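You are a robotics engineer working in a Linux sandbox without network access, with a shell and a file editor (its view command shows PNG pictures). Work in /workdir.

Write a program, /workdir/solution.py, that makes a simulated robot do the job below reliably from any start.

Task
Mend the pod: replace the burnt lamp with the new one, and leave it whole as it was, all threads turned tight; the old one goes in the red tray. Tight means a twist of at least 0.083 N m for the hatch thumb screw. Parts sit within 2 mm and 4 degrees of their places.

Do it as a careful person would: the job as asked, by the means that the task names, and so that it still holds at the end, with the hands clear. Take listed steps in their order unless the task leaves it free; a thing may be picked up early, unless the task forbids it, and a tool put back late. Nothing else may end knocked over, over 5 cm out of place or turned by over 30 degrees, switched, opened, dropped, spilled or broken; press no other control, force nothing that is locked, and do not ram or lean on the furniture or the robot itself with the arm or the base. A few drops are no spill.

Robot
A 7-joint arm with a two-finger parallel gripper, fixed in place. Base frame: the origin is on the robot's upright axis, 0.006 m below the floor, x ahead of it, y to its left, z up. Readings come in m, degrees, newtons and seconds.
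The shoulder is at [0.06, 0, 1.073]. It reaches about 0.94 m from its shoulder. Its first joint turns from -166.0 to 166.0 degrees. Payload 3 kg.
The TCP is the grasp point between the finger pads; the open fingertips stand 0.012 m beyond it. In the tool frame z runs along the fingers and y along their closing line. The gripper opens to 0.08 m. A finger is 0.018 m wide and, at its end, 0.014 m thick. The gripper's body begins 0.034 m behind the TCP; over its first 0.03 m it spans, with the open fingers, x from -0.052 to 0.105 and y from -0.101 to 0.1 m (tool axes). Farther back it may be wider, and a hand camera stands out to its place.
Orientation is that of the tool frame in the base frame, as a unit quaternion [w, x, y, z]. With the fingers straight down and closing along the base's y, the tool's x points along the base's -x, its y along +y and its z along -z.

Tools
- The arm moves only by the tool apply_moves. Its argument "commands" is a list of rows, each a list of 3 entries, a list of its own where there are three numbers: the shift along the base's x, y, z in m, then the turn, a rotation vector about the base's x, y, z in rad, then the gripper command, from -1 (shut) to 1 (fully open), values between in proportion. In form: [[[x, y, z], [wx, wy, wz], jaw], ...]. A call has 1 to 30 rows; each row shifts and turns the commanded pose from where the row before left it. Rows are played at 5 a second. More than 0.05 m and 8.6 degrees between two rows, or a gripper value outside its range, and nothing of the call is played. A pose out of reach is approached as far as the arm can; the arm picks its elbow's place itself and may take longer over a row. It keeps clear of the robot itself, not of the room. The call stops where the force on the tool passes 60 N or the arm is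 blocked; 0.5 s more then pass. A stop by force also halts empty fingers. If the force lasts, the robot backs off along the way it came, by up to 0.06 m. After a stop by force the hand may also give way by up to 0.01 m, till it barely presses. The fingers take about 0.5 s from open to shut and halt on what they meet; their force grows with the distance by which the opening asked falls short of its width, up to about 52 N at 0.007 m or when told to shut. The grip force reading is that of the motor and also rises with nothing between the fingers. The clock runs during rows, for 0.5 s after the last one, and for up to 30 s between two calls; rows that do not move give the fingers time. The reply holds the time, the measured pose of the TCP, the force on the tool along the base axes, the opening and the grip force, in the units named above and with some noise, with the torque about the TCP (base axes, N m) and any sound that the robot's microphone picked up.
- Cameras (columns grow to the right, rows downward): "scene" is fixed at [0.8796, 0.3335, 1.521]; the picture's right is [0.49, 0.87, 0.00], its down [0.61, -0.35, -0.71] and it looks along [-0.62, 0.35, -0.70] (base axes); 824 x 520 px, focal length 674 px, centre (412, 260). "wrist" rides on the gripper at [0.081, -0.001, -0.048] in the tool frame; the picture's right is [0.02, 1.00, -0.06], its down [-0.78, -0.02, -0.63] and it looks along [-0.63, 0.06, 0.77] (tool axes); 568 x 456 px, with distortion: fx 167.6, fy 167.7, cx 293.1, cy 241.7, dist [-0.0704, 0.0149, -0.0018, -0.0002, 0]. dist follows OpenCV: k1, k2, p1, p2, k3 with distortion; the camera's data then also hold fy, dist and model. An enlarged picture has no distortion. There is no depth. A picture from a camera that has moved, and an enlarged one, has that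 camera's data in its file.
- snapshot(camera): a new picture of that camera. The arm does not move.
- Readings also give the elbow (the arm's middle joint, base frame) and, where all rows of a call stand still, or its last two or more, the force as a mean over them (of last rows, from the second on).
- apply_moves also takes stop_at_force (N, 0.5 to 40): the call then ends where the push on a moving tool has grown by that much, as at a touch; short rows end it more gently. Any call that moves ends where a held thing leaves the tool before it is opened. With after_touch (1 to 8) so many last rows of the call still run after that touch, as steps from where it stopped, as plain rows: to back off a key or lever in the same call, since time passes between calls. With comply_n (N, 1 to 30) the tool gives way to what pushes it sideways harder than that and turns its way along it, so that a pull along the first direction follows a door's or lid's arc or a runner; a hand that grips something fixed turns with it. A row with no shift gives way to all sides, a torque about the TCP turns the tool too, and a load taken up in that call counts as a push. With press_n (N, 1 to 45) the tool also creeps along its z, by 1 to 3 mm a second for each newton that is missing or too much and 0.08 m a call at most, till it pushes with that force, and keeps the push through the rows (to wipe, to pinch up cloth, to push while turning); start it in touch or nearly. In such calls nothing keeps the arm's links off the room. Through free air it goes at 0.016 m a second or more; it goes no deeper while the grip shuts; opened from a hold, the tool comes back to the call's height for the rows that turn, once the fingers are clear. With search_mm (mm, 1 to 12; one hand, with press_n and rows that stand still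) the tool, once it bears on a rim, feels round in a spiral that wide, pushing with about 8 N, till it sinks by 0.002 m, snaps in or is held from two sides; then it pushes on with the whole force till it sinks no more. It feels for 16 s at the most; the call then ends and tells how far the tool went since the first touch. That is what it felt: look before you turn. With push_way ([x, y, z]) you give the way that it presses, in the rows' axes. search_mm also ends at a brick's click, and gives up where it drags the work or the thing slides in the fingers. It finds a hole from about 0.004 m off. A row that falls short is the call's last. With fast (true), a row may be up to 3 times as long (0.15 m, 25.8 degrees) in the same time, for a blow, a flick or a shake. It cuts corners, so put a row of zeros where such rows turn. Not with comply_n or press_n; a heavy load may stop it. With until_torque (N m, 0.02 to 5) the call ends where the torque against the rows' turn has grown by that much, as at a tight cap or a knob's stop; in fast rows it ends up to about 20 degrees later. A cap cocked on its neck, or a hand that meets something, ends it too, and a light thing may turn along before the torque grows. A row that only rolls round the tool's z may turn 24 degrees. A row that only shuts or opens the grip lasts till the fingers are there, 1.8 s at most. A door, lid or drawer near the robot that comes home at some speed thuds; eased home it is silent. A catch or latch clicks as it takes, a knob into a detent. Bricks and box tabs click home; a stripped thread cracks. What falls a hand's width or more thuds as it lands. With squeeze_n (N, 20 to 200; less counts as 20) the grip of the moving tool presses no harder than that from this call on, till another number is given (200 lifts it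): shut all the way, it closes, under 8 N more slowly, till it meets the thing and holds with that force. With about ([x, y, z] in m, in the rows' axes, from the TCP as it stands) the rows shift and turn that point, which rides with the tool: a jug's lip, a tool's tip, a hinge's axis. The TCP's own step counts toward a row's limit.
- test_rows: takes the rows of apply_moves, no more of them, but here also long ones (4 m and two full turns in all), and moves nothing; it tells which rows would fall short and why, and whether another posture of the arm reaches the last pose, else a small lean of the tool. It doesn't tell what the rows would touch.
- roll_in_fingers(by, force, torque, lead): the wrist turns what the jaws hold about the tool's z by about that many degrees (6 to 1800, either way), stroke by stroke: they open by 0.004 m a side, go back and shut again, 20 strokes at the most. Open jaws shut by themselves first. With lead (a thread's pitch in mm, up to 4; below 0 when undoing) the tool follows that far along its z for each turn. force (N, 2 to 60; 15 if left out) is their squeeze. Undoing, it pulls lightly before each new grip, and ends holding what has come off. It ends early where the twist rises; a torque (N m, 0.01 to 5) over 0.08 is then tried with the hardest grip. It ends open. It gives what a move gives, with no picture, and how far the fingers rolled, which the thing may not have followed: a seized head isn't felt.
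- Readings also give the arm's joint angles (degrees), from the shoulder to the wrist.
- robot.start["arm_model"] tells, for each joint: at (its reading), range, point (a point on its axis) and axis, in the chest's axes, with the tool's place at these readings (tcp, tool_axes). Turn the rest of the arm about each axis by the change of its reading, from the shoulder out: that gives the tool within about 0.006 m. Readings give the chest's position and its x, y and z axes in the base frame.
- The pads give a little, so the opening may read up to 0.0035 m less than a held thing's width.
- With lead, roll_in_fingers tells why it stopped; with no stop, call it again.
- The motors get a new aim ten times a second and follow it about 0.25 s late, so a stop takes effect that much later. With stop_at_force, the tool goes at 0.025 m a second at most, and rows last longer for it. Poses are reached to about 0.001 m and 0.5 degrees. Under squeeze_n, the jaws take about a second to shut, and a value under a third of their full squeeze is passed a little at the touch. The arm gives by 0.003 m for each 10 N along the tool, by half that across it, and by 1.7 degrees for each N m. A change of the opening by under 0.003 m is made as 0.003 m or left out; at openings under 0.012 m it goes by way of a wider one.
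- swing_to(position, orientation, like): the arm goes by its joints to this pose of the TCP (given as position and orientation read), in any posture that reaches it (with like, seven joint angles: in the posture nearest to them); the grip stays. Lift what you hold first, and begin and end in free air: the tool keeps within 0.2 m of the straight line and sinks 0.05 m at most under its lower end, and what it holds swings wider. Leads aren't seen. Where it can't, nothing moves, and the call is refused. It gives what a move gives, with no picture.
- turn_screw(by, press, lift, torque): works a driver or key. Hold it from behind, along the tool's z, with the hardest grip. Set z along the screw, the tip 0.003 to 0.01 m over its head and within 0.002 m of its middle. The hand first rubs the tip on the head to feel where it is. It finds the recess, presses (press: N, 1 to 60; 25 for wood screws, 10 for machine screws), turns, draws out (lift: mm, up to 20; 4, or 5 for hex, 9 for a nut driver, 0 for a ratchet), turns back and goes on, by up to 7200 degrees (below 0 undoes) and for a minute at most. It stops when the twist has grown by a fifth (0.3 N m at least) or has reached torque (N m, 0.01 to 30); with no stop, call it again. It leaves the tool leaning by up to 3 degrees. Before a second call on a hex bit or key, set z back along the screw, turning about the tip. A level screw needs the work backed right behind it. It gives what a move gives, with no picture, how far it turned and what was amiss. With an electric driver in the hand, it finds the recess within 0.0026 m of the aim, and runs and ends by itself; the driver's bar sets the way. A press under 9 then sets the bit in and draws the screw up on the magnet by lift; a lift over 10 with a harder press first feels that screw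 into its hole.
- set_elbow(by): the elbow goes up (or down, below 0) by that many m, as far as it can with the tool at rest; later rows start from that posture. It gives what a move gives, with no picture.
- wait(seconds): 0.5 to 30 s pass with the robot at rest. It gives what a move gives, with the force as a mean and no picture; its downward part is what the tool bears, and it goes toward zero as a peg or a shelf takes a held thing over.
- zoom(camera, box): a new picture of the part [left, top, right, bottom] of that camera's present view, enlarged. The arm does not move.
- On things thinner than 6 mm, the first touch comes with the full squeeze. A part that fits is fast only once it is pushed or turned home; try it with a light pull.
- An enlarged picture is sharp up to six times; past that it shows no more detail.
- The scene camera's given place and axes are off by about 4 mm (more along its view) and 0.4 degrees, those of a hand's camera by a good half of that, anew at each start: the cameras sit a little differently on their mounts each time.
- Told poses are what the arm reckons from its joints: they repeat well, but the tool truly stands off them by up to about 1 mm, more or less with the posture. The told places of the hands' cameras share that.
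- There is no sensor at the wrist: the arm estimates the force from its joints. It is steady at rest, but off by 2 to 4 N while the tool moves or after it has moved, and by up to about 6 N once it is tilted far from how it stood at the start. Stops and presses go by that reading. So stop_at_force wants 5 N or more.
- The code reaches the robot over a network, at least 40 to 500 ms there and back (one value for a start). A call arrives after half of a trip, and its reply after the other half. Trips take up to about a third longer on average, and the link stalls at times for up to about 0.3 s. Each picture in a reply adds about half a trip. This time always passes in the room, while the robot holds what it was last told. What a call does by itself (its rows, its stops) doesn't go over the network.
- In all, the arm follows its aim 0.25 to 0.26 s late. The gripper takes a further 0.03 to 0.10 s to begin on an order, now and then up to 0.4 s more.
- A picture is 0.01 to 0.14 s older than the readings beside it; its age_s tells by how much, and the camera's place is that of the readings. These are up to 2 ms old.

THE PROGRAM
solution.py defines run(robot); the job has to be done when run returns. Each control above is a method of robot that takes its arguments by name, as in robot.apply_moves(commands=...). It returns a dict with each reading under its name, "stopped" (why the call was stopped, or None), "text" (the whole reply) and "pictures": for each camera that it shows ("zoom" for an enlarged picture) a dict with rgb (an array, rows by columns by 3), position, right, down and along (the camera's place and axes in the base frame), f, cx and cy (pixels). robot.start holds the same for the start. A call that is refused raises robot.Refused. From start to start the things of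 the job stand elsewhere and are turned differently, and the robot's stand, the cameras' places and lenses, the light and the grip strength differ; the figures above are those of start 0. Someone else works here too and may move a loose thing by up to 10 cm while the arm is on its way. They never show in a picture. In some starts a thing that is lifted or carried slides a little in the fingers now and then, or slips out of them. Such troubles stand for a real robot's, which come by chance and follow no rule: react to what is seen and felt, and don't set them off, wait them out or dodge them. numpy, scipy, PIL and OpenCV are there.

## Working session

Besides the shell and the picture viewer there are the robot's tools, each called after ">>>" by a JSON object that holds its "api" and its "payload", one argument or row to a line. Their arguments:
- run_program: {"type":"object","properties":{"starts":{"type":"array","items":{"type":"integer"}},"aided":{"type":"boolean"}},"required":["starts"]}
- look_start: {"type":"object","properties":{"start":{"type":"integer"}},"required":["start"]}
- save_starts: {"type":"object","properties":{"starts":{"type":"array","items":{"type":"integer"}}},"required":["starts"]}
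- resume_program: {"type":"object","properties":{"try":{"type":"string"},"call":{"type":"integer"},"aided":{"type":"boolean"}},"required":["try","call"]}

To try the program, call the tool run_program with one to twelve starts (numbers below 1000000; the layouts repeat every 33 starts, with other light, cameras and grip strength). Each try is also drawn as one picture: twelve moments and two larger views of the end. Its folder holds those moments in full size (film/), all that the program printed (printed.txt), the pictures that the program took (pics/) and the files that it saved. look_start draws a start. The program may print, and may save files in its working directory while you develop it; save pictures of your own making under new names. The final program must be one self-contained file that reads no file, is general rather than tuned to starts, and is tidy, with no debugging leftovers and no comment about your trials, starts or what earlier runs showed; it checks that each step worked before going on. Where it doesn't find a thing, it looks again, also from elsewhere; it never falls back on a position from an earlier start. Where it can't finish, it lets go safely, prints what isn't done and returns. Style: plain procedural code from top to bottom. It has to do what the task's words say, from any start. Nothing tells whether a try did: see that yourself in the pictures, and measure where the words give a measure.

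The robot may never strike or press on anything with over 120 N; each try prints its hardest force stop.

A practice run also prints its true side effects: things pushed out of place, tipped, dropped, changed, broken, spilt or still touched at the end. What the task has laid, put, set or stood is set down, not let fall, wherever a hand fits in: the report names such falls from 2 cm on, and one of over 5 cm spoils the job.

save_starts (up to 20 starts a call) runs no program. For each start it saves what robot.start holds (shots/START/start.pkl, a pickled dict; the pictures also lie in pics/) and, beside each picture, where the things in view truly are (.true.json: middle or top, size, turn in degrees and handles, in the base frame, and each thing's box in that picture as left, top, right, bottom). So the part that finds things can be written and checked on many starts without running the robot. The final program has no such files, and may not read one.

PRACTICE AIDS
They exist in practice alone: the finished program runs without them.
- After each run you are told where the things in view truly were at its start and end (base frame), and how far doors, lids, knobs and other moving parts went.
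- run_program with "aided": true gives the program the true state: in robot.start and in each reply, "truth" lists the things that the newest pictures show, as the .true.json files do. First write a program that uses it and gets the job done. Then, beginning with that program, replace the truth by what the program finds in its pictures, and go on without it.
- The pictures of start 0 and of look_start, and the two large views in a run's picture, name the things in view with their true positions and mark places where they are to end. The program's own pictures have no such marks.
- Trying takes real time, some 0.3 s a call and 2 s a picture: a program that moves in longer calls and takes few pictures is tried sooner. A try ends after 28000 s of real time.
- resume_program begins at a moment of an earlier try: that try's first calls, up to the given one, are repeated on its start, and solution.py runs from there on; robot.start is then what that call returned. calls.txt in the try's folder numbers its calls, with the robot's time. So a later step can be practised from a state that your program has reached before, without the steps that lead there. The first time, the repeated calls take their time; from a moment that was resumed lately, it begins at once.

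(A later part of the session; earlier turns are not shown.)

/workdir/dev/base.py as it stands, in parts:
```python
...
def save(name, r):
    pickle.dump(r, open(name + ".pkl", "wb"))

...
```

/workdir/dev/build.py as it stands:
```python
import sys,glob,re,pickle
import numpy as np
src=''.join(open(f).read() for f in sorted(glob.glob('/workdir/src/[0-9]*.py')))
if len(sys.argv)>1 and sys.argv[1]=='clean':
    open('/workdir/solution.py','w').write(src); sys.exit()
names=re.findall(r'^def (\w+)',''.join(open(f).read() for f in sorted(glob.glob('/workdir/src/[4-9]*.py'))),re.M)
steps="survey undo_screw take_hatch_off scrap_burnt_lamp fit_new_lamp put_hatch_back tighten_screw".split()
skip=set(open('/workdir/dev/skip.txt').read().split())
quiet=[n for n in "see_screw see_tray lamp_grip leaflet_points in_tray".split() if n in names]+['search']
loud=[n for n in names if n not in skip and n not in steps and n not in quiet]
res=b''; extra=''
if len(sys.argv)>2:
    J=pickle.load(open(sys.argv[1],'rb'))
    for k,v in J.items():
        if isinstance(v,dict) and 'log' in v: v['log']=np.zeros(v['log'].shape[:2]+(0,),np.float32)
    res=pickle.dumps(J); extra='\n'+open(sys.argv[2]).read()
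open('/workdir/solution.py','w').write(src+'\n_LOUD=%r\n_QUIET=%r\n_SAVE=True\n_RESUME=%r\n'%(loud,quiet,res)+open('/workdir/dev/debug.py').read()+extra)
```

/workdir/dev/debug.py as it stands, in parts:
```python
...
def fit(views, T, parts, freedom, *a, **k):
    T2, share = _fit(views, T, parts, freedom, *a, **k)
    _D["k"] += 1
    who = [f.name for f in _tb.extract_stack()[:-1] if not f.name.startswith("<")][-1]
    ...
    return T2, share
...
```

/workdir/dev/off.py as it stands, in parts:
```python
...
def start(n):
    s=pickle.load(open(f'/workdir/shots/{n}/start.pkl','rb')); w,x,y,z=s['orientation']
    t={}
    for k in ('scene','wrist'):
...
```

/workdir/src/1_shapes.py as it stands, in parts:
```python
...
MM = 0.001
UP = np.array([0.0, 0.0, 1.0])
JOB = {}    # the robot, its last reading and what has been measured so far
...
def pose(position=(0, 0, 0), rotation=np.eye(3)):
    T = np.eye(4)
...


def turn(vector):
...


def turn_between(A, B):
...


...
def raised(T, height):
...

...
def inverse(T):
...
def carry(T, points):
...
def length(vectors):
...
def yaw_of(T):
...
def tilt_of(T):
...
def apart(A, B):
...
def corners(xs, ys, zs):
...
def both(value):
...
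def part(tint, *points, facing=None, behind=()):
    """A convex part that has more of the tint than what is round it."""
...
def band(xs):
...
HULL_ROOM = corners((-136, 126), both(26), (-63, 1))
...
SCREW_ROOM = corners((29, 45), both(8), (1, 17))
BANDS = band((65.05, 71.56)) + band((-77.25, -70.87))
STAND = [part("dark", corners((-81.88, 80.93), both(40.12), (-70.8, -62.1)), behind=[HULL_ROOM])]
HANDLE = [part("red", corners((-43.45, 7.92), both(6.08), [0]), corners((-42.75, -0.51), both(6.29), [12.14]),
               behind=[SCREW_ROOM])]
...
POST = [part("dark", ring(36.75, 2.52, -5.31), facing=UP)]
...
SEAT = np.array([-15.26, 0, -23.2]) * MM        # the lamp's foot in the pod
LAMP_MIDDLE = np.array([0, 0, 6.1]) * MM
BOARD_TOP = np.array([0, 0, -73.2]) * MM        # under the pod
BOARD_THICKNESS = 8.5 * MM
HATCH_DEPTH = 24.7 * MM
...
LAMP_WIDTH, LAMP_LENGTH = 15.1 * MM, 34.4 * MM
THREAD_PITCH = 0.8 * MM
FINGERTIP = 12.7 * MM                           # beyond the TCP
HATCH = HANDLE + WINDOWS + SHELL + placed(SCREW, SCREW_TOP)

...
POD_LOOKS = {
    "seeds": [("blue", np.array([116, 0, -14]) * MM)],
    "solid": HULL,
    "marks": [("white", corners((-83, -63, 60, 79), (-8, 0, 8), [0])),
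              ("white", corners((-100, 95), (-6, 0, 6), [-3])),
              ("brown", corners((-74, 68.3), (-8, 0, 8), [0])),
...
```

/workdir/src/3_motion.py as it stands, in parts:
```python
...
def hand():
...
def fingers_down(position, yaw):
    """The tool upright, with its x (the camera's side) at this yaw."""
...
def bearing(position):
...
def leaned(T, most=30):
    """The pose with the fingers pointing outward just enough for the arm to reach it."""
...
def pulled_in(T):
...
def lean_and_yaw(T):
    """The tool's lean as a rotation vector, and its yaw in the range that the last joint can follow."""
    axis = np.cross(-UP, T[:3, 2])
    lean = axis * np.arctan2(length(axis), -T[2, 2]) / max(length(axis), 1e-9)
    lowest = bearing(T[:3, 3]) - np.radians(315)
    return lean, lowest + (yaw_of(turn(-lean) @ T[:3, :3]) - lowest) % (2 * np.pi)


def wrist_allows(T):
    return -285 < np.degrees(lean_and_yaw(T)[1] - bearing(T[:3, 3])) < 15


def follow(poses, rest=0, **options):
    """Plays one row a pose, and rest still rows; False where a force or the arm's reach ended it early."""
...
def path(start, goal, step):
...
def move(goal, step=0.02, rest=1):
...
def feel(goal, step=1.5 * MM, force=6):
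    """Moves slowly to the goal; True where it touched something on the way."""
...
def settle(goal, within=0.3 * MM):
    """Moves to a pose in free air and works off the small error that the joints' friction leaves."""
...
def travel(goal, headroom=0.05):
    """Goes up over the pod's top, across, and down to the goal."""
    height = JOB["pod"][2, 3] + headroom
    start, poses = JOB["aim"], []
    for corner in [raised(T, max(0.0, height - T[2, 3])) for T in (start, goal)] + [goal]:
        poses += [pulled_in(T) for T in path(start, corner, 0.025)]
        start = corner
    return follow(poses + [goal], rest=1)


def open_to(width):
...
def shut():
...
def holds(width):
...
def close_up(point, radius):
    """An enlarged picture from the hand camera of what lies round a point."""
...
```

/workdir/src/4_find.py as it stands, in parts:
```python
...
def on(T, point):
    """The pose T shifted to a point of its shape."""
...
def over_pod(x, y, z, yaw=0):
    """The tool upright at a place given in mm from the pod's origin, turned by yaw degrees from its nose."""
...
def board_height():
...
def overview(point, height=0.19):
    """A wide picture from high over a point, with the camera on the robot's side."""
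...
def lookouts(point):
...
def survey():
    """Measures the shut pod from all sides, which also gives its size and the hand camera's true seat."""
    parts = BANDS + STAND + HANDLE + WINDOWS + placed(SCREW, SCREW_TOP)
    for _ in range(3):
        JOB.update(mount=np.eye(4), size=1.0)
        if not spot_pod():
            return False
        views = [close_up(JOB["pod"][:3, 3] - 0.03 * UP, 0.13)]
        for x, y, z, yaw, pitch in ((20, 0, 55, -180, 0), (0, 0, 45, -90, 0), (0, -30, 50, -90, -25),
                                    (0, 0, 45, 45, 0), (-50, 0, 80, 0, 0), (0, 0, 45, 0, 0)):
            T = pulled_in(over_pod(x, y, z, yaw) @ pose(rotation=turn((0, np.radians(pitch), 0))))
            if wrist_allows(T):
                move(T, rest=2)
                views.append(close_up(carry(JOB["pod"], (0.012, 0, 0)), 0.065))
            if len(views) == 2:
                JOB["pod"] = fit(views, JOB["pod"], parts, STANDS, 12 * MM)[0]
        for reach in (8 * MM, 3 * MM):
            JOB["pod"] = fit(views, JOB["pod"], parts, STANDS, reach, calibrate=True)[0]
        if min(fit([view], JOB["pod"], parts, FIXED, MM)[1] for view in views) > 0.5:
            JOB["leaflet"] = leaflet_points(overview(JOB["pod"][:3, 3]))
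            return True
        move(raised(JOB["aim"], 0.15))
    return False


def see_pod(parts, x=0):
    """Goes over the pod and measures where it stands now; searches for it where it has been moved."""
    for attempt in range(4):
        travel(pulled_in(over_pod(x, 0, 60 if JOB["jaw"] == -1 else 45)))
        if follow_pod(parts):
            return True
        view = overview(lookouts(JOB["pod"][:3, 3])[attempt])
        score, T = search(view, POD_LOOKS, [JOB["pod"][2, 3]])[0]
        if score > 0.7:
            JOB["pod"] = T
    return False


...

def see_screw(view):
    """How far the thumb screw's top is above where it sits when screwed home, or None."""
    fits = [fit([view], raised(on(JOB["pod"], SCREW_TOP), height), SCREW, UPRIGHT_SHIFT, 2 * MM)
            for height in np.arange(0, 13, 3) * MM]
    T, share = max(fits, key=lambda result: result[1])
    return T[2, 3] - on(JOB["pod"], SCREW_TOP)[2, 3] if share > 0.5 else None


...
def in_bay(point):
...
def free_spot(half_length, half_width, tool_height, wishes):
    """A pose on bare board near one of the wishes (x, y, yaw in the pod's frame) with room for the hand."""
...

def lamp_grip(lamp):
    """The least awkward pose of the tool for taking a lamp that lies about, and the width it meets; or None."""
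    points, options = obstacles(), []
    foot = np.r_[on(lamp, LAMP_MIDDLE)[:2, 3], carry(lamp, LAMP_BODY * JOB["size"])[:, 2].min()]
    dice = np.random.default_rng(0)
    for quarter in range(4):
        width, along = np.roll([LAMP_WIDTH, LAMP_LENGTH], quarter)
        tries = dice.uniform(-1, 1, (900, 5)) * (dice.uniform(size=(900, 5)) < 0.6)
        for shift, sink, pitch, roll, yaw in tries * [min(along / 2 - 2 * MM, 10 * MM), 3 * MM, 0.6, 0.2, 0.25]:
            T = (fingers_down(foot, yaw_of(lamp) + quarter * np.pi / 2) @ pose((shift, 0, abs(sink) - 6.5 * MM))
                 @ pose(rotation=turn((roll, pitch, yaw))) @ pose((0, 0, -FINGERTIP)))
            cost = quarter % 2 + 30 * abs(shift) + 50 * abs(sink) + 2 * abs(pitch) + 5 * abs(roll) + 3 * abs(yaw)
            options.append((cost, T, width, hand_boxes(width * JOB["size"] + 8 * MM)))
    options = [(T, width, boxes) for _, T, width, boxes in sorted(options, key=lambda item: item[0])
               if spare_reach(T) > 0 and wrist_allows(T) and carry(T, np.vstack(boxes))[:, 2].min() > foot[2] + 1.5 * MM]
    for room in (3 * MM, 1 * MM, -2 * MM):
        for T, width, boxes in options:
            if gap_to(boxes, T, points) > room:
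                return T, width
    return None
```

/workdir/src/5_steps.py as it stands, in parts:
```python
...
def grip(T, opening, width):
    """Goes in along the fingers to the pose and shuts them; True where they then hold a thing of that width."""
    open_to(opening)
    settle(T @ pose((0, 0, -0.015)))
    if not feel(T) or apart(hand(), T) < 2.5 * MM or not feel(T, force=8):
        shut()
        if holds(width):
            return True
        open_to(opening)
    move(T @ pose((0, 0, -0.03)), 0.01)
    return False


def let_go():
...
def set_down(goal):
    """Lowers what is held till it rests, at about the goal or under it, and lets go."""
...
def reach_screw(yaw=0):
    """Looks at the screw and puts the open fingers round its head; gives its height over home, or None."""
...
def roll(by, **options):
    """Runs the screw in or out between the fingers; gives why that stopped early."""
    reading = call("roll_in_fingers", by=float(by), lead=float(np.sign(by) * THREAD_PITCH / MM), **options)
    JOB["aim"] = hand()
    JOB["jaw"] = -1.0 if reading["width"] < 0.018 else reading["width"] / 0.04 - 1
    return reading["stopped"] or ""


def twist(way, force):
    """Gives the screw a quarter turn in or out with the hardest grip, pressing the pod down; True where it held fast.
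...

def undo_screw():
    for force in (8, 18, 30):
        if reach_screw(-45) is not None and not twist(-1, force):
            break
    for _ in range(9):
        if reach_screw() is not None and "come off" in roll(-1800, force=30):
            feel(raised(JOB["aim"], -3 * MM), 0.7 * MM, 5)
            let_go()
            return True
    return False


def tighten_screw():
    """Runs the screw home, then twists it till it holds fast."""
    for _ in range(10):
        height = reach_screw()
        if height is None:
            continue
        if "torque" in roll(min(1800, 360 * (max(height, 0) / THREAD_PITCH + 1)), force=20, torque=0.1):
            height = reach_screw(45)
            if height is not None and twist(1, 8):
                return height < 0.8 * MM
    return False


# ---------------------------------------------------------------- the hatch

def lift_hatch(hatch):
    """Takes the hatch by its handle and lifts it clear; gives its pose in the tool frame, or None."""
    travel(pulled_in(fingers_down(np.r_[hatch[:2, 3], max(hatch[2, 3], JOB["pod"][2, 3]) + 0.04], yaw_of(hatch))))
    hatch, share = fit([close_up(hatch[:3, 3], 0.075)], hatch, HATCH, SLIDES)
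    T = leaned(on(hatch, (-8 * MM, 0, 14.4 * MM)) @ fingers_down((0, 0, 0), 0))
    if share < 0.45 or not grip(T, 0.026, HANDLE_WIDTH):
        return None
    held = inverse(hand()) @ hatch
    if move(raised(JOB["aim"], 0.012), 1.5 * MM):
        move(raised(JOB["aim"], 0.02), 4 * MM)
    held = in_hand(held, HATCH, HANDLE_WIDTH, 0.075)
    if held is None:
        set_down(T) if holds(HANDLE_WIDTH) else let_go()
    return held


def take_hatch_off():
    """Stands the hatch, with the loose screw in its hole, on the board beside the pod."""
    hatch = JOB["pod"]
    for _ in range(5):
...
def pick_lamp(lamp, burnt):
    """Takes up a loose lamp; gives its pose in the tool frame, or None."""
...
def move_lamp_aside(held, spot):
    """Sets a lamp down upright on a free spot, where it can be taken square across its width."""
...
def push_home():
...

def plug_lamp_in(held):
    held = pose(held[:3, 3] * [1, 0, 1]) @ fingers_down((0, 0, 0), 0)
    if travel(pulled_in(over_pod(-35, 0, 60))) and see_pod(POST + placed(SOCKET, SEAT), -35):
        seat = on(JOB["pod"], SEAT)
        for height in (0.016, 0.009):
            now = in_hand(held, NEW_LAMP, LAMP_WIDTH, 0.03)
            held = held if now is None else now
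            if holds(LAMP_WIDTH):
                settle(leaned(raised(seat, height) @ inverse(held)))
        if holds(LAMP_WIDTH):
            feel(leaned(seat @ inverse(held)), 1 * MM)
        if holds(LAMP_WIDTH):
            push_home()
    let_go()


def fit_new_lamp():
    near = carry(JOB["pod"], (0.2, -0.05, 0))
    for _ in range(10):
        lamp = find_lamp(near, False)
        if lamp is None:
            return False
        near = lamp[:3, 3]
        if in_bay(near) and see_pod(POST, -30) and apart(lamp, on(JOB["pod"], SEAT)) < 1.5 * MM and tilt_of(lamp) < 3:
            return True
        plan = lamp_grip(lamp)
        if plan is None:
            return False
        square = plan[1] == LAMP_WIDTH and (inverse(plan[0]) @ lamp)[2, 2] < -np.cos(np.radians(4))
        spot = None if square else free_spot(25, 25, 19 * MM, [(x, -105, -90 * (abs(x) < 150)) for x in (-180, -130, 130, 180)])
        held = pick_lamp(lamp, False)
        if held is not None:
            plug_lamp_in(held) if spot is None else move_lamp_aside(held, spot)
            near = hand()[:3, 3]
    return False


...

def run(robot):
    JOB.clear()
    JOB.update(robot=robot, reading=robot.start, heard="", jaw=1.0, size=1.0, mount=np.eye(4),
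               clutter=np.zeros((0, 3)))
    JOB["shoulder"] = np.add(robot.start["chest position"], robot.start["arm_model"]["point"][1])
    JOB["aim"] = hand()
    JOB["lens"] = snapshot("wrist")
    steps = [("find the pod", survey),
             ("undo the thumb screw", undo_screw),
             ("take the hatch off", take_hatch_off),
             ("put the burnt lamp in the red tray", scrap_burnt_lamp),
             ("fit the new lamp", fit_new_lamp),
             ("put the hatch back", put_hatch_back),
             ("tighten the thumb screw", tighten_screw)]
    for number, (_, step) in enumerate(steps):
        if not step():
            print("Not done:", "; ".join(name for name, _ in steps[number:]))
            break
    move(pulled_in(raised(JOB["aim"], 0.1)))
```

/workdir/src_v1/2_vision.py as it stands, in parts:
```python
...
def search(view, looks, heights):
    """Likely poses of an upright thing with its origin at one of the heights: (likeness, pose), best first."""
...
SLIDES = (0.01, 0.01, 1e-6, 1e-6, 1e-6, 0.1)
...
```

```bash
cd /workdir && grep -h " roll\[" runs/023_start{10,30}/log.txt | sed 's/  */ /g' | sed 's/F \[.*w/w/' | cut -c1-200; grep -h "TRUE engine pod \[\|^ *> [a-z_]* #" runs/023_start9/log.txt | sed 's/  */ /g' | grep -B1 "TRUE" | grep -v '^--' | head -60
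```

```text
 #56 roll[-1800.0, -0.8, 30] t156 pod[35.9 -0.0 17.2|89.6 -0.4 -0.3] w24.3 ['fingers rolled: -990.0', 'strokes: 7']
 #66 roll[-1800.0, -0.8, 30] t228 pod[36.2 -0.7 24.2|90.5 -0.2 -0.4] w14.3 ['fingers rolled: -810.0', 'strokes: 6', 'stopped: it has come off its thread and is still held']
 #238 roll[1800.0, 0.8, 20, 0.1] t558 pod[37.8 -1.1 17.6|118.4 -0.0 -0.3] w24.3 ['fingers rolled: 1140.0', 'strokes: 7']
 #249 roll[1800.0, 0.8, 20, 0.1] t637 pod[36.4 -1.0 13.7|119.4 -0.3 -0.2] w24.4 ['fingers rolled: 1140.0', 'strokes: 7']
 #260 roll[776.4626722418961, 0.8, 20, 0.1] t679 pod[36.7 -0.4 14.7|-90.3 -0.0 0.0] wrist rose to the torque asked for']
 #297 roll[511.48407318842374, 0.8, 20, 0.1] t748 pod[37.8 -0.4 14.4|-153.0 -0.4 0.0] wrist rose to the torque asked for']
 #331 roll[402.3993283200863, 0.8, 20, 0.1] t807 pod[36.9 -0.0 13.6|-3.9 0.2 -0.0] wrist rose to the torque asked for']
 #365 roll[503.84709995332037, 0.8, 20, 0.1] t862 pod[37.0 -0.6 14.3|-11.2 -0.2 0.0] wrist rose to the torque asked for']
 #402 roll[477.8919809560641, 0.8, 20, 0.1] t919 pod[37.0 -0.1 14.6|-17.9 0.2 -0.0] wrist rose to the torque asked for']
 #439 roll[380.10394782168134, 0.8, 20, 0.1] t978 pod[36.3 0.3 14.4|-21.2 0.1 -0.0] wrist rose to the torque asked for']
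 #476 roll[425.6219754330833, 0.8, 20, 0.1] t1040 pod[37.1 -0.3 14.6|-45.7 0.4 -0.0] wrist rose to the torque asked for']
 #508 roll[515.1102200000931, 0.8, 20, 0.1] t1093 pod[37.7 -0.1 13.9|-6.1 -0.0 0.0] wrist rose to the torque asked for']
 #53 roll[-1800.0, -0.8, 30] t156 pod[36.2 -0.6 18.2|100.3 -0.5 0.2] w24.2 ['fingers rolled: -1000.0', 'strokes: 7']
 #63 roll[-1800.0, -0.8, 30] t215 pod[37.1 -1.2 24.0|100.4 0.3 -0.2] w14.1 ['fingers rolled: -640.0', 'strokes: 5', 'stopped: it has come off its thread and is still held']
 #234 roll[1800.0, 0.8, 20, 0.1] t554 pod[37.3 0.1 17.8|119.4 0.3 -0.0] w24.4 ['fingers rolled: 1140.0', 'strokes: 7']
 #245 roll[1603.5497271123309, 0.8, 20, 0.1] t640 pod[37.5 0.4 14.8|-151.6 0.0 0.3] wrist rose to the torque asked for']
 #281 roll[529.0222492483517, 0.8, 20, 0.1] t705 pod[36.9 -0.2 14.3|-17.7 0.3 -0.0] wrist rose to the torque asked for']
 #315 roll[445.4620221524938, 0.8, 20, 0.1] t763 pod[37.0 -0.4 13.6|-24.8 0.2 0.0] wrist rose to the torque asked for']
 #352 roll[545.670243533037, 0.8, 20, 0.1] t826 pod[36.4 0.2 14.6|-27.9 0.0 -0.0] wrist rose to the torque asked for']
 #389 roll[565.8822154873075, 0.8, 20, 0.1] t889 pod[36.9 -0.0 14.6|-9.2 0.3 0.0] wrist rose to the torque asked for']
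 TRUE engine pod [0.36, 0.715, 0.791] 14.0 0 [0.755, 0.827]
 > twist #28
 TRUE engine pod [0.36, 0.716, 0.791] 14.0 0 [0.755, 0.827]
 > see_pod #47
 TRUE engine pod [0.363, 0.714, 0.791] 11.0 0 [0.755, 0.827]
 > grip #78
 TRUE engine pod [0.363, 0.713, 0.791] 11.0 0 [0.755, 0.827]
 > see_pod #226
 TRUE engine pod [0.365, 0.71, 0.791] 8.0 0 [0.755, 0.827]
 > see_pod #236
 TRUE engine pod [0.366, 0.709, 0.791] 6.0 0 [0.755, 0.827]
```

```bash
cd /workdir && python - <<'E'
import pickle,numpy as np
s=pickle.load(open('shots/0/start.pkl','rb'))
print(s['text']); print(s['arm_model']['range']); print(s.keys())
J=pickle.load(open('runs/023_start11/job_69_take_hatch_off.pkl','rb'))
print(J['reading']['text']); print(J['reading'].keys())
E
```

```text
time: 0.0
position: [0.0979, 0.3618, 1.0713]
orientation: [0.0, 0.001, 1.0, 0.001]
ft_force: [0.0, 0.0, 0.1]
torque: [0.0, 0.0, 0.0]
width: 0.08
grip_force: 0.1
joint angles: [76.1, -33.3, 7.3, 150.6, 4.6, 62.5, 80.2]
elbow: [0.025, -0.1002, 1.382]
chest position: [0.0001, -0.0001, 1.0731]
chest axes: [[1.0, 0.0, 0.0], [0.0, 1.0, 0.0], [0.0, 0.0, 1.0]]
[[-164.0, 164.0], [-99.0, 99.0], [-164.0, 164.0], [6.0, 174.0], [-164.0, 164.0], [-33.0, 179.0], [-209.0, 119.0]]
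dict_keys(['stopped', 'text', 'time', 'position', 'orientation', 'ft_force', 'torque', 'width', 'grip_force', 'joint angles', 'elbow', 'chest position', 'chest axes', 'pictures', 'arm_model'])
time: 224.6
position: [0.4104, 0.513, 0.8765]
orientation: [0.002, 0.622, 0.783, 0.0]
ft_force: [0.0, 1.5, -0.6]
torque: [-0.23, 0.19, -0.05]
width: 0.0258
grip_force: 0.1
joint angles: [5.3, 44.4, 56.2, 108.5, -46.6, 53.6, -198.8]
elbow: [0.306, 0.092, 1.2671]
joints allow a turn about the tool's z of: [360.0, -10.0]
chest position: [-0.0, -0.0, 1.0729]
chest axes: [[1.0, 0.0, 0.0], [0.0, 1.0, 0.0], [0.0, 0.0, 1.0]]
dict_keys(['stopped', 'text', 'time', 'position', 'orientation', 'ft_force', 'torque', 'width', 'grip_force', 'joint angles', 'elbow', "joints allow a turn about the tool's z of", 'chest position', 'chest axes', 'truth', 'pictures'])
```

```bash
cd /workdir && dev/lg 023_start2 '> put_hatch_back' NEVER 'TRUE' | tail -42 | head -30;  grep -h "follow_pod" runs/023_start*/log.txt | awk '{print $3}' | sort -n | awk '{a[NR]=$1} END{for(i=1;i<=NR;i+=int(NR/40)) printf "%s ",a[i]; print ""}'
```

```text
 fit107 follow_pod 0.53 [695.0 448.4 823.8|-60.0] d [1.0 3.1 0.0|-1.6] 
 fit108 follow_pod 0.53 [695.0 448.4 823.8|-60.0] d [1.0 3.1 0.0|-1.6] 
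 #225 appl[17] t500 pod[203.9 -60.1 189.5|-82.4 0.1 0.0] F [-0.7 1.8 -1.0] T [-0.04 -0.09 -0.11] w11.6 
 < search ((0.9587 [693.7 447.8 823.8|-60.9]) (0.7645 [987.3 1068.9 823.8|-80.7]))
 #227 appl[15] t504 pod[0.1 0.7 60.2|-0.4 0.5 0.1] F [-1.6 -0.3 -1.4] T [0.04 -0.22 -0.09] w11.6 
 fit109 follow_pod 0.53 [695.0 448.4 823.8|-60.1] d [0.1 1.4 0.0|0.9] 
 fit110 follow_pod 0.53 [695.0 448.4 823.8|-60.1] d [0.1 1.4 0.0|0.9] 
 #229 appl[14] t508 pod[-2.1 -79.5 189.7|-62.9 0.1 0.1] F [-0.6 0.6 -1.1] T [-0.02 -0.12 -0.14] w11.6 
 < search ((0.7681 [1061.9 979.4 823.8|-89.3]) (0.6846 [694.1 448.6 823.8|-61.0]))
 Traceback (most recent call last):
 File "solution.py" line 1300 in run
 _run(_Proxy(robot))
 ~~~~^^^^^^^^^^^^^^^
 File "solution.py" line 1223 in run
 if not step():
 ~~~~^^
 File "solution.py" line 1272 in f
 r = g(*a **k)
 File "solution.py" line 1063 in put_hatch_back
 if not holds(HANDLE_WIDTH) or not (follow_pod([]) or see_pod([])):
 ~~~~~~~^^^^
 File "solution.py" line 1272 in f
 r = g(*a **k)
 File "solution.py" line 625 in see_pod
 travel(pulled_in(over_pod(x 0 60 if JOB["jaw"] == -1 else 45)))
 ~~~~~~^^^^^^^^^^^^^^^^^^^^^^^^^^^^^^^^^^^^^^^^^^^^^^^^^^^^^^^^^^^
 File "solution.py" line 502 in travel
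 return follow(poses + [goal] rest=1)
 File "solution.py" line 462 in follow
 reading = call("apply_moves" commands=rows **options)
0.00 0.55 0.64 0.67 0.71 0.73 0.74 0.74 0.75 0.76 0.77 0.77 0.77 0.77 0.78 0.78 0.79 0.79 0.80 0.80 0.80 0.81 0.81 0.82 0.82 0.82 0.82 0.82 0.83 0.83 0.83 0.84 0.84 0.84 0.85 0.85 0.85 0.86 0.86 0.86 0.87 0.88 
```

```bash
cd /workdir && cat dev/ov.py; python dev/ov.py 023_start2:103,105,107; for r in runs/023_start* runs/022_start*; do echo $r $(awk '/> put_hatch_back/{p=1} p&&/< lift_hatch/{q=1} q&&/follow_pod/{print $3} /> lower_hatch/{exit}' $r/log.txt | head -6); done
```

```text
exec(open('/workdir/dev/off.py').read())
ims=[]
for a in sys.argv[1:]:
    r,ks=a.split(':')
    for f in fits(r,[int(k) if k.isdigit() else k for k in ks.split(',')]):
        use(f)
        for v in f['views'][:2]: ims.append(label(draw(v,f['T'],f['parts']),'%s %d %s %.2f'%(f['run'],f['k'],f['who'],f['share'])))
tile(ims,min(3,len(ims)))
runs/023_start10 0.64 0.64
runs/023_start11
runs/023_start12 0.54 0.54 0.52 0.52 0.53 0.53
runs/023_start13 0.66 0.66
runs/023_start2 0.53 0.53 0.52 0.52 0.53 0.53
runs/023_start30 0.62 0.62
runs/023_start4 0.66 0.66
runs/023_start5 0.64 0.64
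runs/023_start6 0.63 0.63
runs/023_start7 0.62 0.62
runs/023_start8 0.60 0.60
runs/023_start9 0.65 0.65
runs/022_start0 0.62 0.62
runs/022_start1 0.56 0.56
runs/022_start15 0.74 0.74 0.65 0.65
runs/022_start3 0.65 0.65
```

View /workdir/pics/c.png

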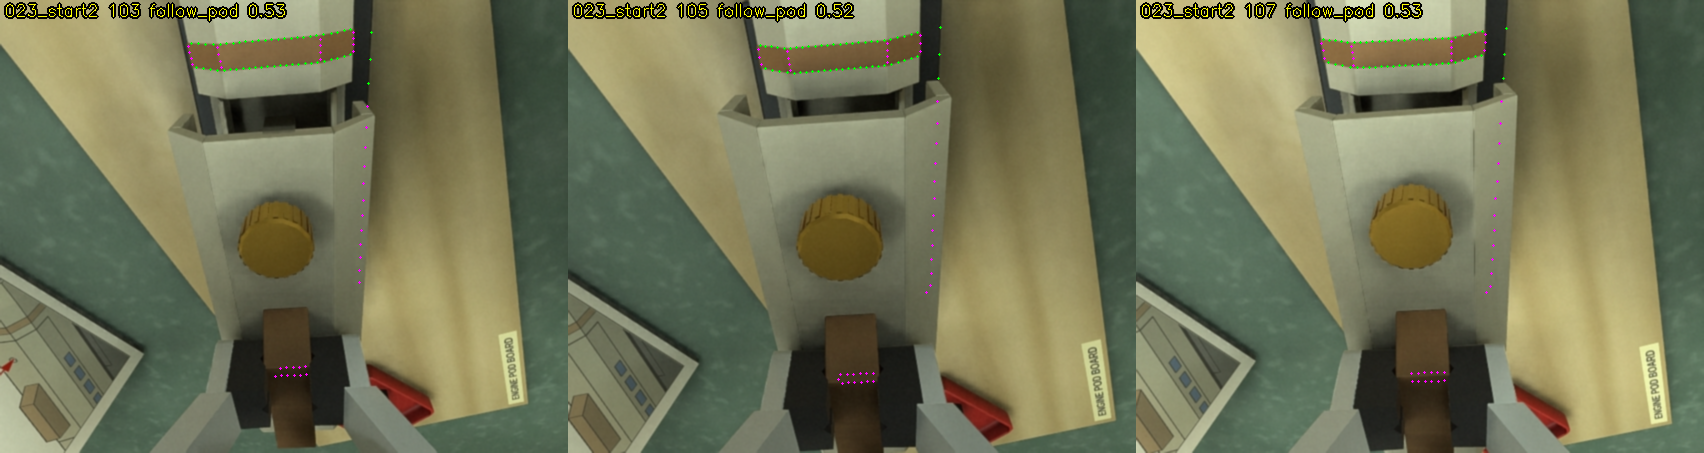

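```bash
cd /workdir && for r in runs/023_start* runs/022_start*; do echo $r $(awk '/> put_hatch_back/{p=1} p&&/< lift_hatch/{q=1} q&&/follow_pod/{print; exit}' $r/log.txt | sed 's/.* d //'); done; dev/lg 023_start12 '> fit_new_lamp' '> put_hatch' 'appl|fit[0-9]' | head -70
```

```text
runs/023_start10 [-0.1 0.8 0.0|-0.2 -0.0 0.0]
runs/023_start11
runs/023_start12 [0.2 0.4 -0.0|-0.1 0.0 -0.0]
runs/023_start13 [-0.1 -0.8 0.0|0.2 -0.0 -0.0]
runs/023_start2 [0.2 -0.2 0.0|0.0 -0.0 0.0]
runs/023_start30 [-0.2 0.5 0.0|-0.1 -0.0 -0.0]
runs/023_start4 [-0.4 -0.9 -0.0|0.3 0.0 -0.0]
runs/023_start5 [0.2 0.9 0.0|-0.2 -0.0 0.0]
runs/023_start6 [-0.1 0.1 0.0|-0.1 -0.0 0.0]
runs/023_start7 [-0.0 -1.0 -0.0|0.2 -0.0 -0.0]
runs/023_start8 [-0.1 -0.0 0.0|-0.1 -0.0 -0.0]
runs/023_start9 [-0.0 0.7 0.0|-0.1 -0.0 0.0]
runs/022_start0 [0.2 0.5 0.0|0.0 -0.0 0.0]
runs/022_start1 [-0.0 0.2 0.0|-0.0 -0.0 -0.0]
runs/022_start15 [0.4 0.1 -0.0|0.0 -0.0 -0.0]
runs/022_start3 [0.1 -0.8 0.0|0.1 -0.0 -0.0]
 > fit_new_lamp #152
 > find_lamp #152
 > measure_lamp #158
 < measure_lamp ([715.9 242.0 744.0|17.7] 0.8325)
 < find_lamp [715.9 242.0 744.0|17.7]
 < lamp_grip ([716.5 240.2 763.1|-162.3 0.0 -8.4] 0.0151)
 > free_spot #158
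 < free_spot [464.5 430.5 743.3|-133.2]
 > pick_lamp #160
 < lamp_grip ([716.5 240.2 763.1|-162.3 0.0 -8.4] 0.0151)
 > grip #162
 TRUE new lamp [0.717 0.242 0.749] -162.0 0 [0.743 0.755]
 < grip True
 TRUE new lamp [0.718 0.238 0.774] -162.0 0 [0.767 0.78]
 < pick_lamp [0.6 -0.8 18.7|0.1 0.1 8.5]
 > move_lamp_aside #172
 TRUE new lamp [0.466 0.431 0.777] -133.0 0 [0.771 0.784]
 > set_down #173
 TRUE new lamp [0.466 0.432 0.759] -133.0 0 [0.753 0.766]
 TRUE new lamp [0.467 0.432 0.749] -133.0 0 [0.743 0.755]
 TRUE new lamp [0.466 0.431 0.749] -133.0 0 [0.743 0.755]
 TRUE new lamp [0.469 0.428 0.749] -133.0 0 [0.743 0.755]
 < set_down None
 < move_lamp_aside None
 > find_lamp #178
 > measure_lamp #184
 < measure_lamp ([469.3 427.4 743.9|47.0] 0.8131)
 < find_lamp [469.3 427.4 743.9|47.0]
 < lamp_grip ([469.3 427.4 763.1|-133.0] 0.0151)
 > pick_lamp #184
 < lamp_grip ([469.3 427.4 763.1|-133.0] 0.0151)
 > grip #186
 < grip True
 TRUE new lamp [0.469 0.428 0.773] -133.0 0 [0.767 0.779]
 < pick_lamp [0.2 -0.2 19.0|-0.3 -0.1 0.0]
 > plug_lamp_in #196
 TRUE new lamp [0.606 0.442 0.863] -43.0 0 [0.856 0.869]
 > see_pod #197
 < see_pod True
 > in_hand #199
 < in_hand [-0.5 0.1 20.2|-0.0 -0.1 0.0]
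 TRUE new lamp [0.62 0.429 0.815] -43.0 0 [0.809 0.821]
 TRUE new lamp [0.62 0.429 0.816] -43.0 0 [0.81 0.823]
 TRUE new lamp [0.619 0.43 0.816] -43.0 0 [0.81 0.822]
 TRUE new lamp [0.62 0.429 0.815] -43.0 0 [0.809 0.822]
 > in_hand #205
 < in_hand [-0.1 0.0 19.8|-0.0]
 TRUE new lamp [0.62 0.429 0.809] -43.0 0 [0.802 0.815]
 TRUE new lamp [0.62 0.429 0.808] -43.0 0 [0.802 0.815]
 TRUE new lamp [0.619 0.43 0.808] -43.0 1 [0.802 0.815]
 TRUE new lamp [0.619 0.43 0.808] -43.0 0 [0.802 0.815]
 TRUE new lamp [0.62 0.429 0.806] -43.0 0 [0.799 0.812]
 > push_home #212
 TRUE new lamp [0.62 0.429 0.804] -43.0 0 [0.798 0.811]
 TRUE hatch thumb screw [0.605 0.329 0.768] -60.0 0 [0.756 0.779]
 TRUE new lamp [0.62 0.43 0.802] -43.0 0 [0.796 0.809]
 TRUE engine pod [0.627 0.423 0.779] -43.0 0 [0.743 0.816]
 TRUE new lamp [0.62 0.43 0.799] -43.0 0 [0.793 0.806]
 TRUE new lamp [0.62 0.429 0.799] -43.0 0 [0.793 0.806]
 < push_home None
 < plug_lamp_in None
 > find_lamp #218
 > measure_lamp #224
 < measure_lamp ([619.7 429.0 793.6|136.7] 0.8265)
 < find_lamp [619.7 429.0 793.6|136.7]
 > see_pod #224
 < see_pod True
 < fit_new_lamp True
 > put_hatch_back #226
```

```bash
cd /workdir && ls runs/023_start9/film; python -c "
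from PIL import Image
im=Image.open('runs/023_start9/film.png'); print(im.size)
w,h=im.size; im.crop((0,int(h*0.55),w,h)).save('pics/c.png')"
```

```text
00_0s.png
01_17s.png
02_41s.png
03_66s.png
04_82s.png
05_200s.png
06_238s.png
07_280s.png
08_334s.png
09_413s.png
10_537s.png
11_652s.png
(1280, 1000)
```

View /workdir/pics/c.png

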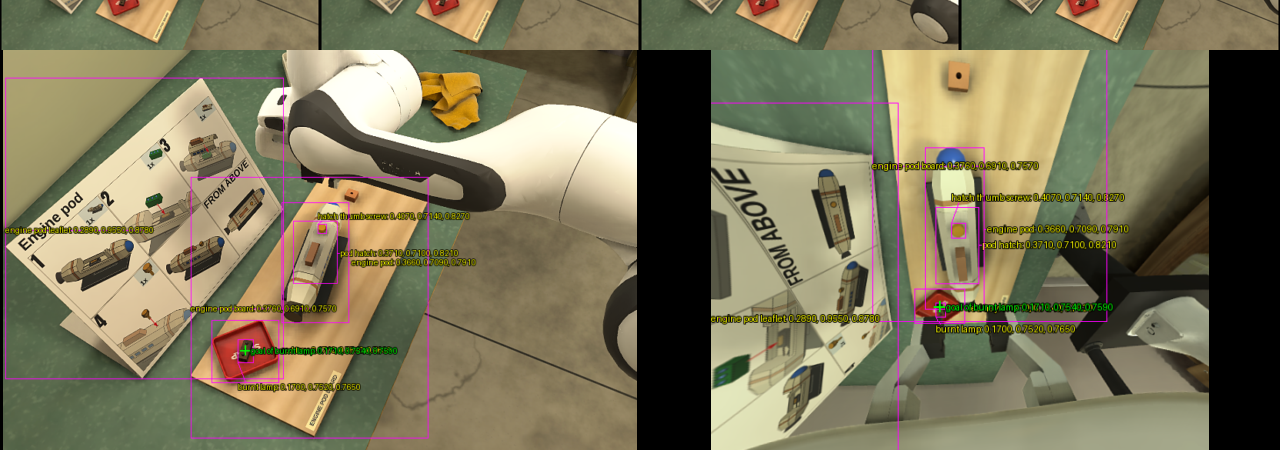

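```bash
cd /workdir && rm -rf src_v2 && cp -r src src_v2 && python - <<'E'
import re
def sub(f,a,b):
    s=open(f).read(); assert s.count(a)==1,(f,a,s.count(a)); open(f,'w').write(s.replace(a,b))
M='src/3_motion.py'; F='src/4_find.py'; S='src/5_steps.py'; H='src/1_shapes.py'
sub(M,'''    lowest = bearing(T[:3, 3]) - np.radians(315)
    return lean, lowest + (yaw_of(turn(-lean) @ T[:3, :3]) - lowest) % (2 * np.pi)


def wrist_allows(T):
    return -285 < np.degrees(lean_and_yaw(T)[1] - bearing(T[:3, 3])) < 15
''','''    wound = np.radians(JOB["reading"]["joint angles"][6] - JOB["wrist middle"])
    lowest = yaw_of(hand()) + wound + bearing(T[:3, 3]) - bearing(hand()[:3, 3]) - np.pi
    return lean, lowest + (yaw_of(turn(-lean) @ T[:3, :3]) - lowest) % (2 * np.pi)


def wrist_allows(T):
    return not 15 < np.degrees(lean_and_yaw(T)[1] - bearing(T[:3, 3])) % 360 < 75
''')
sub(M,"    return follow(poses + [goal], rest=1)\n","    return follow(poses + path(poses[-1], goal, 0.025), rest=1)\n")
sub(H,"BANDS = band((65.05, 71.56)) + band((-77.25, -70.87))\nSTAND = [part(\"dark\", corners((-81.88, 80.93), both(40.12), (-70.8, -62.1)), behind=[HULL_ROOM])]\n",
 "NOSE_BAND = band((65.05, 71.56))\nSTAND = [part(\"dark\", corners((-81.88, 80.93), both(40.12), (-70.8, -62.1)), behind=[HULL_ROOM])]\nPOD = NOSE_BAND + band((-77.25, -70.87)) + STAND\n")
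sub(F,"parts = BANDS + STAND + HANDLE","parts = POD + HANDLE")
s=open(F).read()
a=s.index("def see_pod("); b=s.index("def see_screw(")
s=s[:a]+'''def see_pod(parts, x=0, y=0):
    """Goes over the pod and measures where it stands now; searches for it where it has been moved."""
    last = JOB["pod"]
    for lookout in lookouts(last[:3, 3]):
        travel(pulled_in(over_pod(x, y, 60 if JOB["jaw"] == -1 else 45)))
        if follow_pod(parts):
            return True
        found = [T for score, T in search(overview(lookout), POD_LOOKS, [last[2, 3]])
                 if score > 0.6 and apart(T, last) < 0.16 and length(turn_between(last, T)) < 1.5]
        JOB["pod"] = found[0] if found else last
    JOB["pod"] = last
    return False


def follow_pod(parts):
    """Measures the pod from where the hand is, if it has shifted by no more than a few mm."""
    JOB["view"] = close_up(carry(JOB["pod"], (0.012, 0, 0)), 0.075)
    T, share = max((fit([JOB["view"]], JOB["pod"], POD + parts, SLIDES, reach) for reach in (2 * MM, 7 * MM)),
                   key=lambda result: result[1])
    if share > 0.55:
        JOB["pod"] = T
    return share > 0.55


def pod_unmoved():
    """Whether the band at the pod's nose, which shows past a held hatch, is still where it was."""
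    T, share = fit([close_up(carry(JOB["pod"], (0.04, 0, 0)), 0.06)], JOB["pod"], NOSE_BAND, SLIDES, 2 * MM)
    return share > 0.5 and apart(on(T, (0.068, 0, 0)), on(JOB["pod"], (0.068, 0, 0))) < 1.3 * MM


'''+s[b:]
open(F,'w').write(s)

sub(S,'''    if not feel(T) or apart(hand(), T) < 2.5 * MM or not feel(T, force=8):
        shut()
        if holds(width):
            return True
        open_to(opening)
''','''    if feel(T) and apart(hand(), T) > 2.5 * MM:
        feel(T, force=8)
    if apart(hand(), T) < 2.5 * MM and length(turn_between(hand(), T)) < np.radians(4):
        shut()
        if holds(width):
            return True
        open_to(opening)
''')
s=open(S).read()
a=s.index("def undo_screw("); b=s.index("# ---------------------------------------------------------------- the hatch")
s=s[:a]+'''def undo_screw():
    """Breaks the screw loose and runs it out till it comes off its thread or rises no more."""
    for force in (8, 18, 30):
        if reach_screw(-45) is not None and not twist(-1, force):
            break
    before = 0.0
    for _ in range(9):
        height = reach_screw()
        if height is None:
            continue
        if "come off" in roll(-1800, force=30):
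            feel(raised(JOB["aim"], -3 * MM), 0.7 * MM, 5)
        elif before < 3.5 * MM or height > before + 0.7 * MM:
            before = height
            continue
        let_go()
        return True
    return False


def tighten_screw():
    """Runs the screw home, gives it a hard twist, and checks that it then stands the full torque."""
    twisted = False
    for _ in range(14):
        height = reach_screw()
        if height is None:
            continue
        if "torque" not in roll(min(1800, 360 * (max(height, 0) / THREAD_PITCH + 1)), force=20, torque=TIGHT):
            continue
        if twisted and height < 1.2 * MM:
            return True
        height = reach_screw(45)
        twisted = height is not None and height < 1.2 * MM
        if twisted:
            twist(1, 8)
        elif height is not None:
            roll(-360, force=30)
    return False


'''+s[b:]
open(S,'w').write(s)
sub(H,"THREAD_PITCH = 0.8 * MM\n","THREAD_PITCH = 0.8 * MM\nTIGHT = 0.1                                     # N m, a fifth over what the task asks\n")
sub(S,'''        if held is None:
            continue
        place = on(spot, HATCH_DEPTH * UP)
''','''        if held is None:
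            continue
        if not pod_unmoved() and not follow_pod([]):    # the pod hangs on the screw
            set_down(hatch @ inverse(held))
            undo_screw()
            continue
        place = on(spot, HATCH_DEPTH * UP)
''')
sub(S,"not (follow_pod([]) or see_pod([]))","not (pod_unmoved() or see_pod([], 0, -60))")
sub(S,'''    JOB["aim"] = hand()
    JOB["lens"]''','''    JOB["wrist middle"] = np.mean(robot.start["arm_model"]["range"][6])
    JOB["aim"] = hand()
    JOB["lens"]''')
E
grep -h "TRUE engine pod \[\|^ *> [a-z_]* #" runs/023_start{4,5,6,7,8,13}/log.txt | sed 's/  */ /g' | grep -B1 "TRUE" | grep -v '^--' | paste - - | awk '{print $2}' | sort | uniq -c
```

```text
     36 engine
      1 grip
      2 lower_hatch
      1 push_home
      8 see_pod
      1 spot_pod
      4 twist
```

```bash
cd /workdir && python - <<'E'
import re
def sub(f,a,b):
    s=open(f).read(); assert s.count(a)==1,(f,a,s.count(a)); open(f,'w').write(s.replace(a,b))
M='src/3_motion.py'; F='src/4_find.py'; S='src/5_steps.py'; H='src/1_shapes.py'
s=open(F).read()
a=s.index("def pod_unmoved("); b=s.index("def see_screw(")
s=s[:a]+'''def nose_shift():
    """How far the band at the pod's nose, which shows past a held hatch, has moved; endless where it is gone."""
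    T, share = fit([close_up(carry(JOB["pod"], (0.04, 0, 0)), 0.06)], JOB["pod"], NOSE_BAND, SLIDES, 3 * MM)
    return apart(on(T, (0.068, 0, 0)), on(JOB["pod"], (0.068, 0, 0))) if share > 0.5 else np.inf


'''+s[b:]
open(F,'w').write(s)
sub(S,"        if not pod_unmoved() and not follow_pod([]):    # the pod hangs on the screw","        if apart(hatch, JOB[\"pod\"]) < 2 * MM and nose_shift() > 6 * MM:     # the pod still hangs on the screw")
sub(S,"not (pod_unmoved() or see_pod([], 0, -60))","not (nose_shift() < 1.3 * MM or see_pod([], 0, -60))")
sub(S,'''def plug_lamp_in(held):''','''def press_lamp_down(lamp):
    """Pushes a lamp that stands too high on its blade home with the shut fingertips."""
    T = leaned(fingers_down(on(lamp, LAMP_TOP)[:3, 3], yaw_of(JOB["pod"])) @ pose((0, 0, -FINGERTIP)))
    open_to(0)
    settle(raised(T, 0.008))
    feel(raised(T, -0.006), 1 * MM)
    push_home()
    let_go()


def plug_lamp_in(held):''')
sub(H,"LAMP_MIDDLE = np.array([0, 0, 6.1]) * MM\n","LAMP_MIDDLE = np.array([0, 0, 6.1]) * MM\nLAMP_TOP = np.array([0, 0, 16.4]) * MM\n")
sub(S,'''        if in_bay(near) and see_pod(POST, -30) and apart(lamp, on(JOB["pod"], SEAT)) < 1.5 * MM and tilt_of(lamp) < 3:
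            return True
''','''        if in_bay(near) and see_pod(POST, -30):
            off = near - on(JOB["pod"], SEAT)[:3, 3]
            if length(off) < 1.5 * MM and tilt_of(lamp) < 3:
                return True
            if length(off[:2]) < 1.5 * MM and tilt_of(lamp) < 8 and not pressed:
                press_lamp_down(lamp)
                pressed = True
                continue
        pressed = False
''')
sub(S,'''    near = carry(JOB["pod"], (0.2, -0.05, 0))
''','''    near, pressed = carry(JOB["pod"], (0.2, -0.05, 0)), False
''')
sub(S,'''        spot = None if square else free_spot(25, 25, 19 * MM, [(x, -105, -90 * (abs(x) < 150)) for x in (-180, -130, 130, 180)])
        held = pick_lamp(lamp, False)
        if held is not None:
            plug_lamp_in(held) if spot is None else move_lamp_aside(held, spot)
''','''        spot = None if square else lamp_spot()
        if spot is None and not square:
            return False
        held = pick_lamp(lamp, False)
        if held is not None:
            plug_lamp_in(held) if square else move_lamp_aside(held, spot)
''')
sub(F,'''def lamp_grip(lamp):''','''def lamp_spot():
    return free_spot(25, 25, 19 * MM, [(-180, -105, 0), (-130, -105, -90), (130, -105, -90), (180, -105, 0)])


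def lamp_grip(lamp):''')
sub(S,'''def run(robot):''','''def stand_clear():
    """Sets down what is still held and takes the open hand up."""
    if JOB["jaw"] == -1 and JOB["reading"]["width"] > 4 * MM and hand()[2, 3] > JOB["pod"][2, 3] + 0.04:
        spot = lamp_spot()
        if spot is not None:
            travel(fingers_down(spot[:3, 3] + 0.06 * UP, yaw_of(spot)))
        feel(raised(JOB["aim"], board_height() - hand()[2, 3]), 3 * MM)
    if JOB["jaw"] == -1:
        let_go()
    move(pulled_in(raised(JOB["aim"], 0.1)))


def run(robot):''')
sub(S,'''    for number, (_, step) in enumerate(steps):
        if not step():
            print("Not done:", "; ".join(name for name, _ in steps[number:]))
            break
    move(pulled_in(raised(JOB["aim"], 0.1)))
''','''    try:
        while steps and steps[0][1]():
            steps.pop(0)
    except robot.Refused as refusal:
        print("The robot refused a call:", refusal)
    print("Not done: " + "; ".join(name for name, _ in steps) if steps else "The pod is mended.")
    stand_clear()
''')
E
python dev/build.py; python -c "import ast;ast.parse(open('solution.py').read())"
```

```text
(no output)
```

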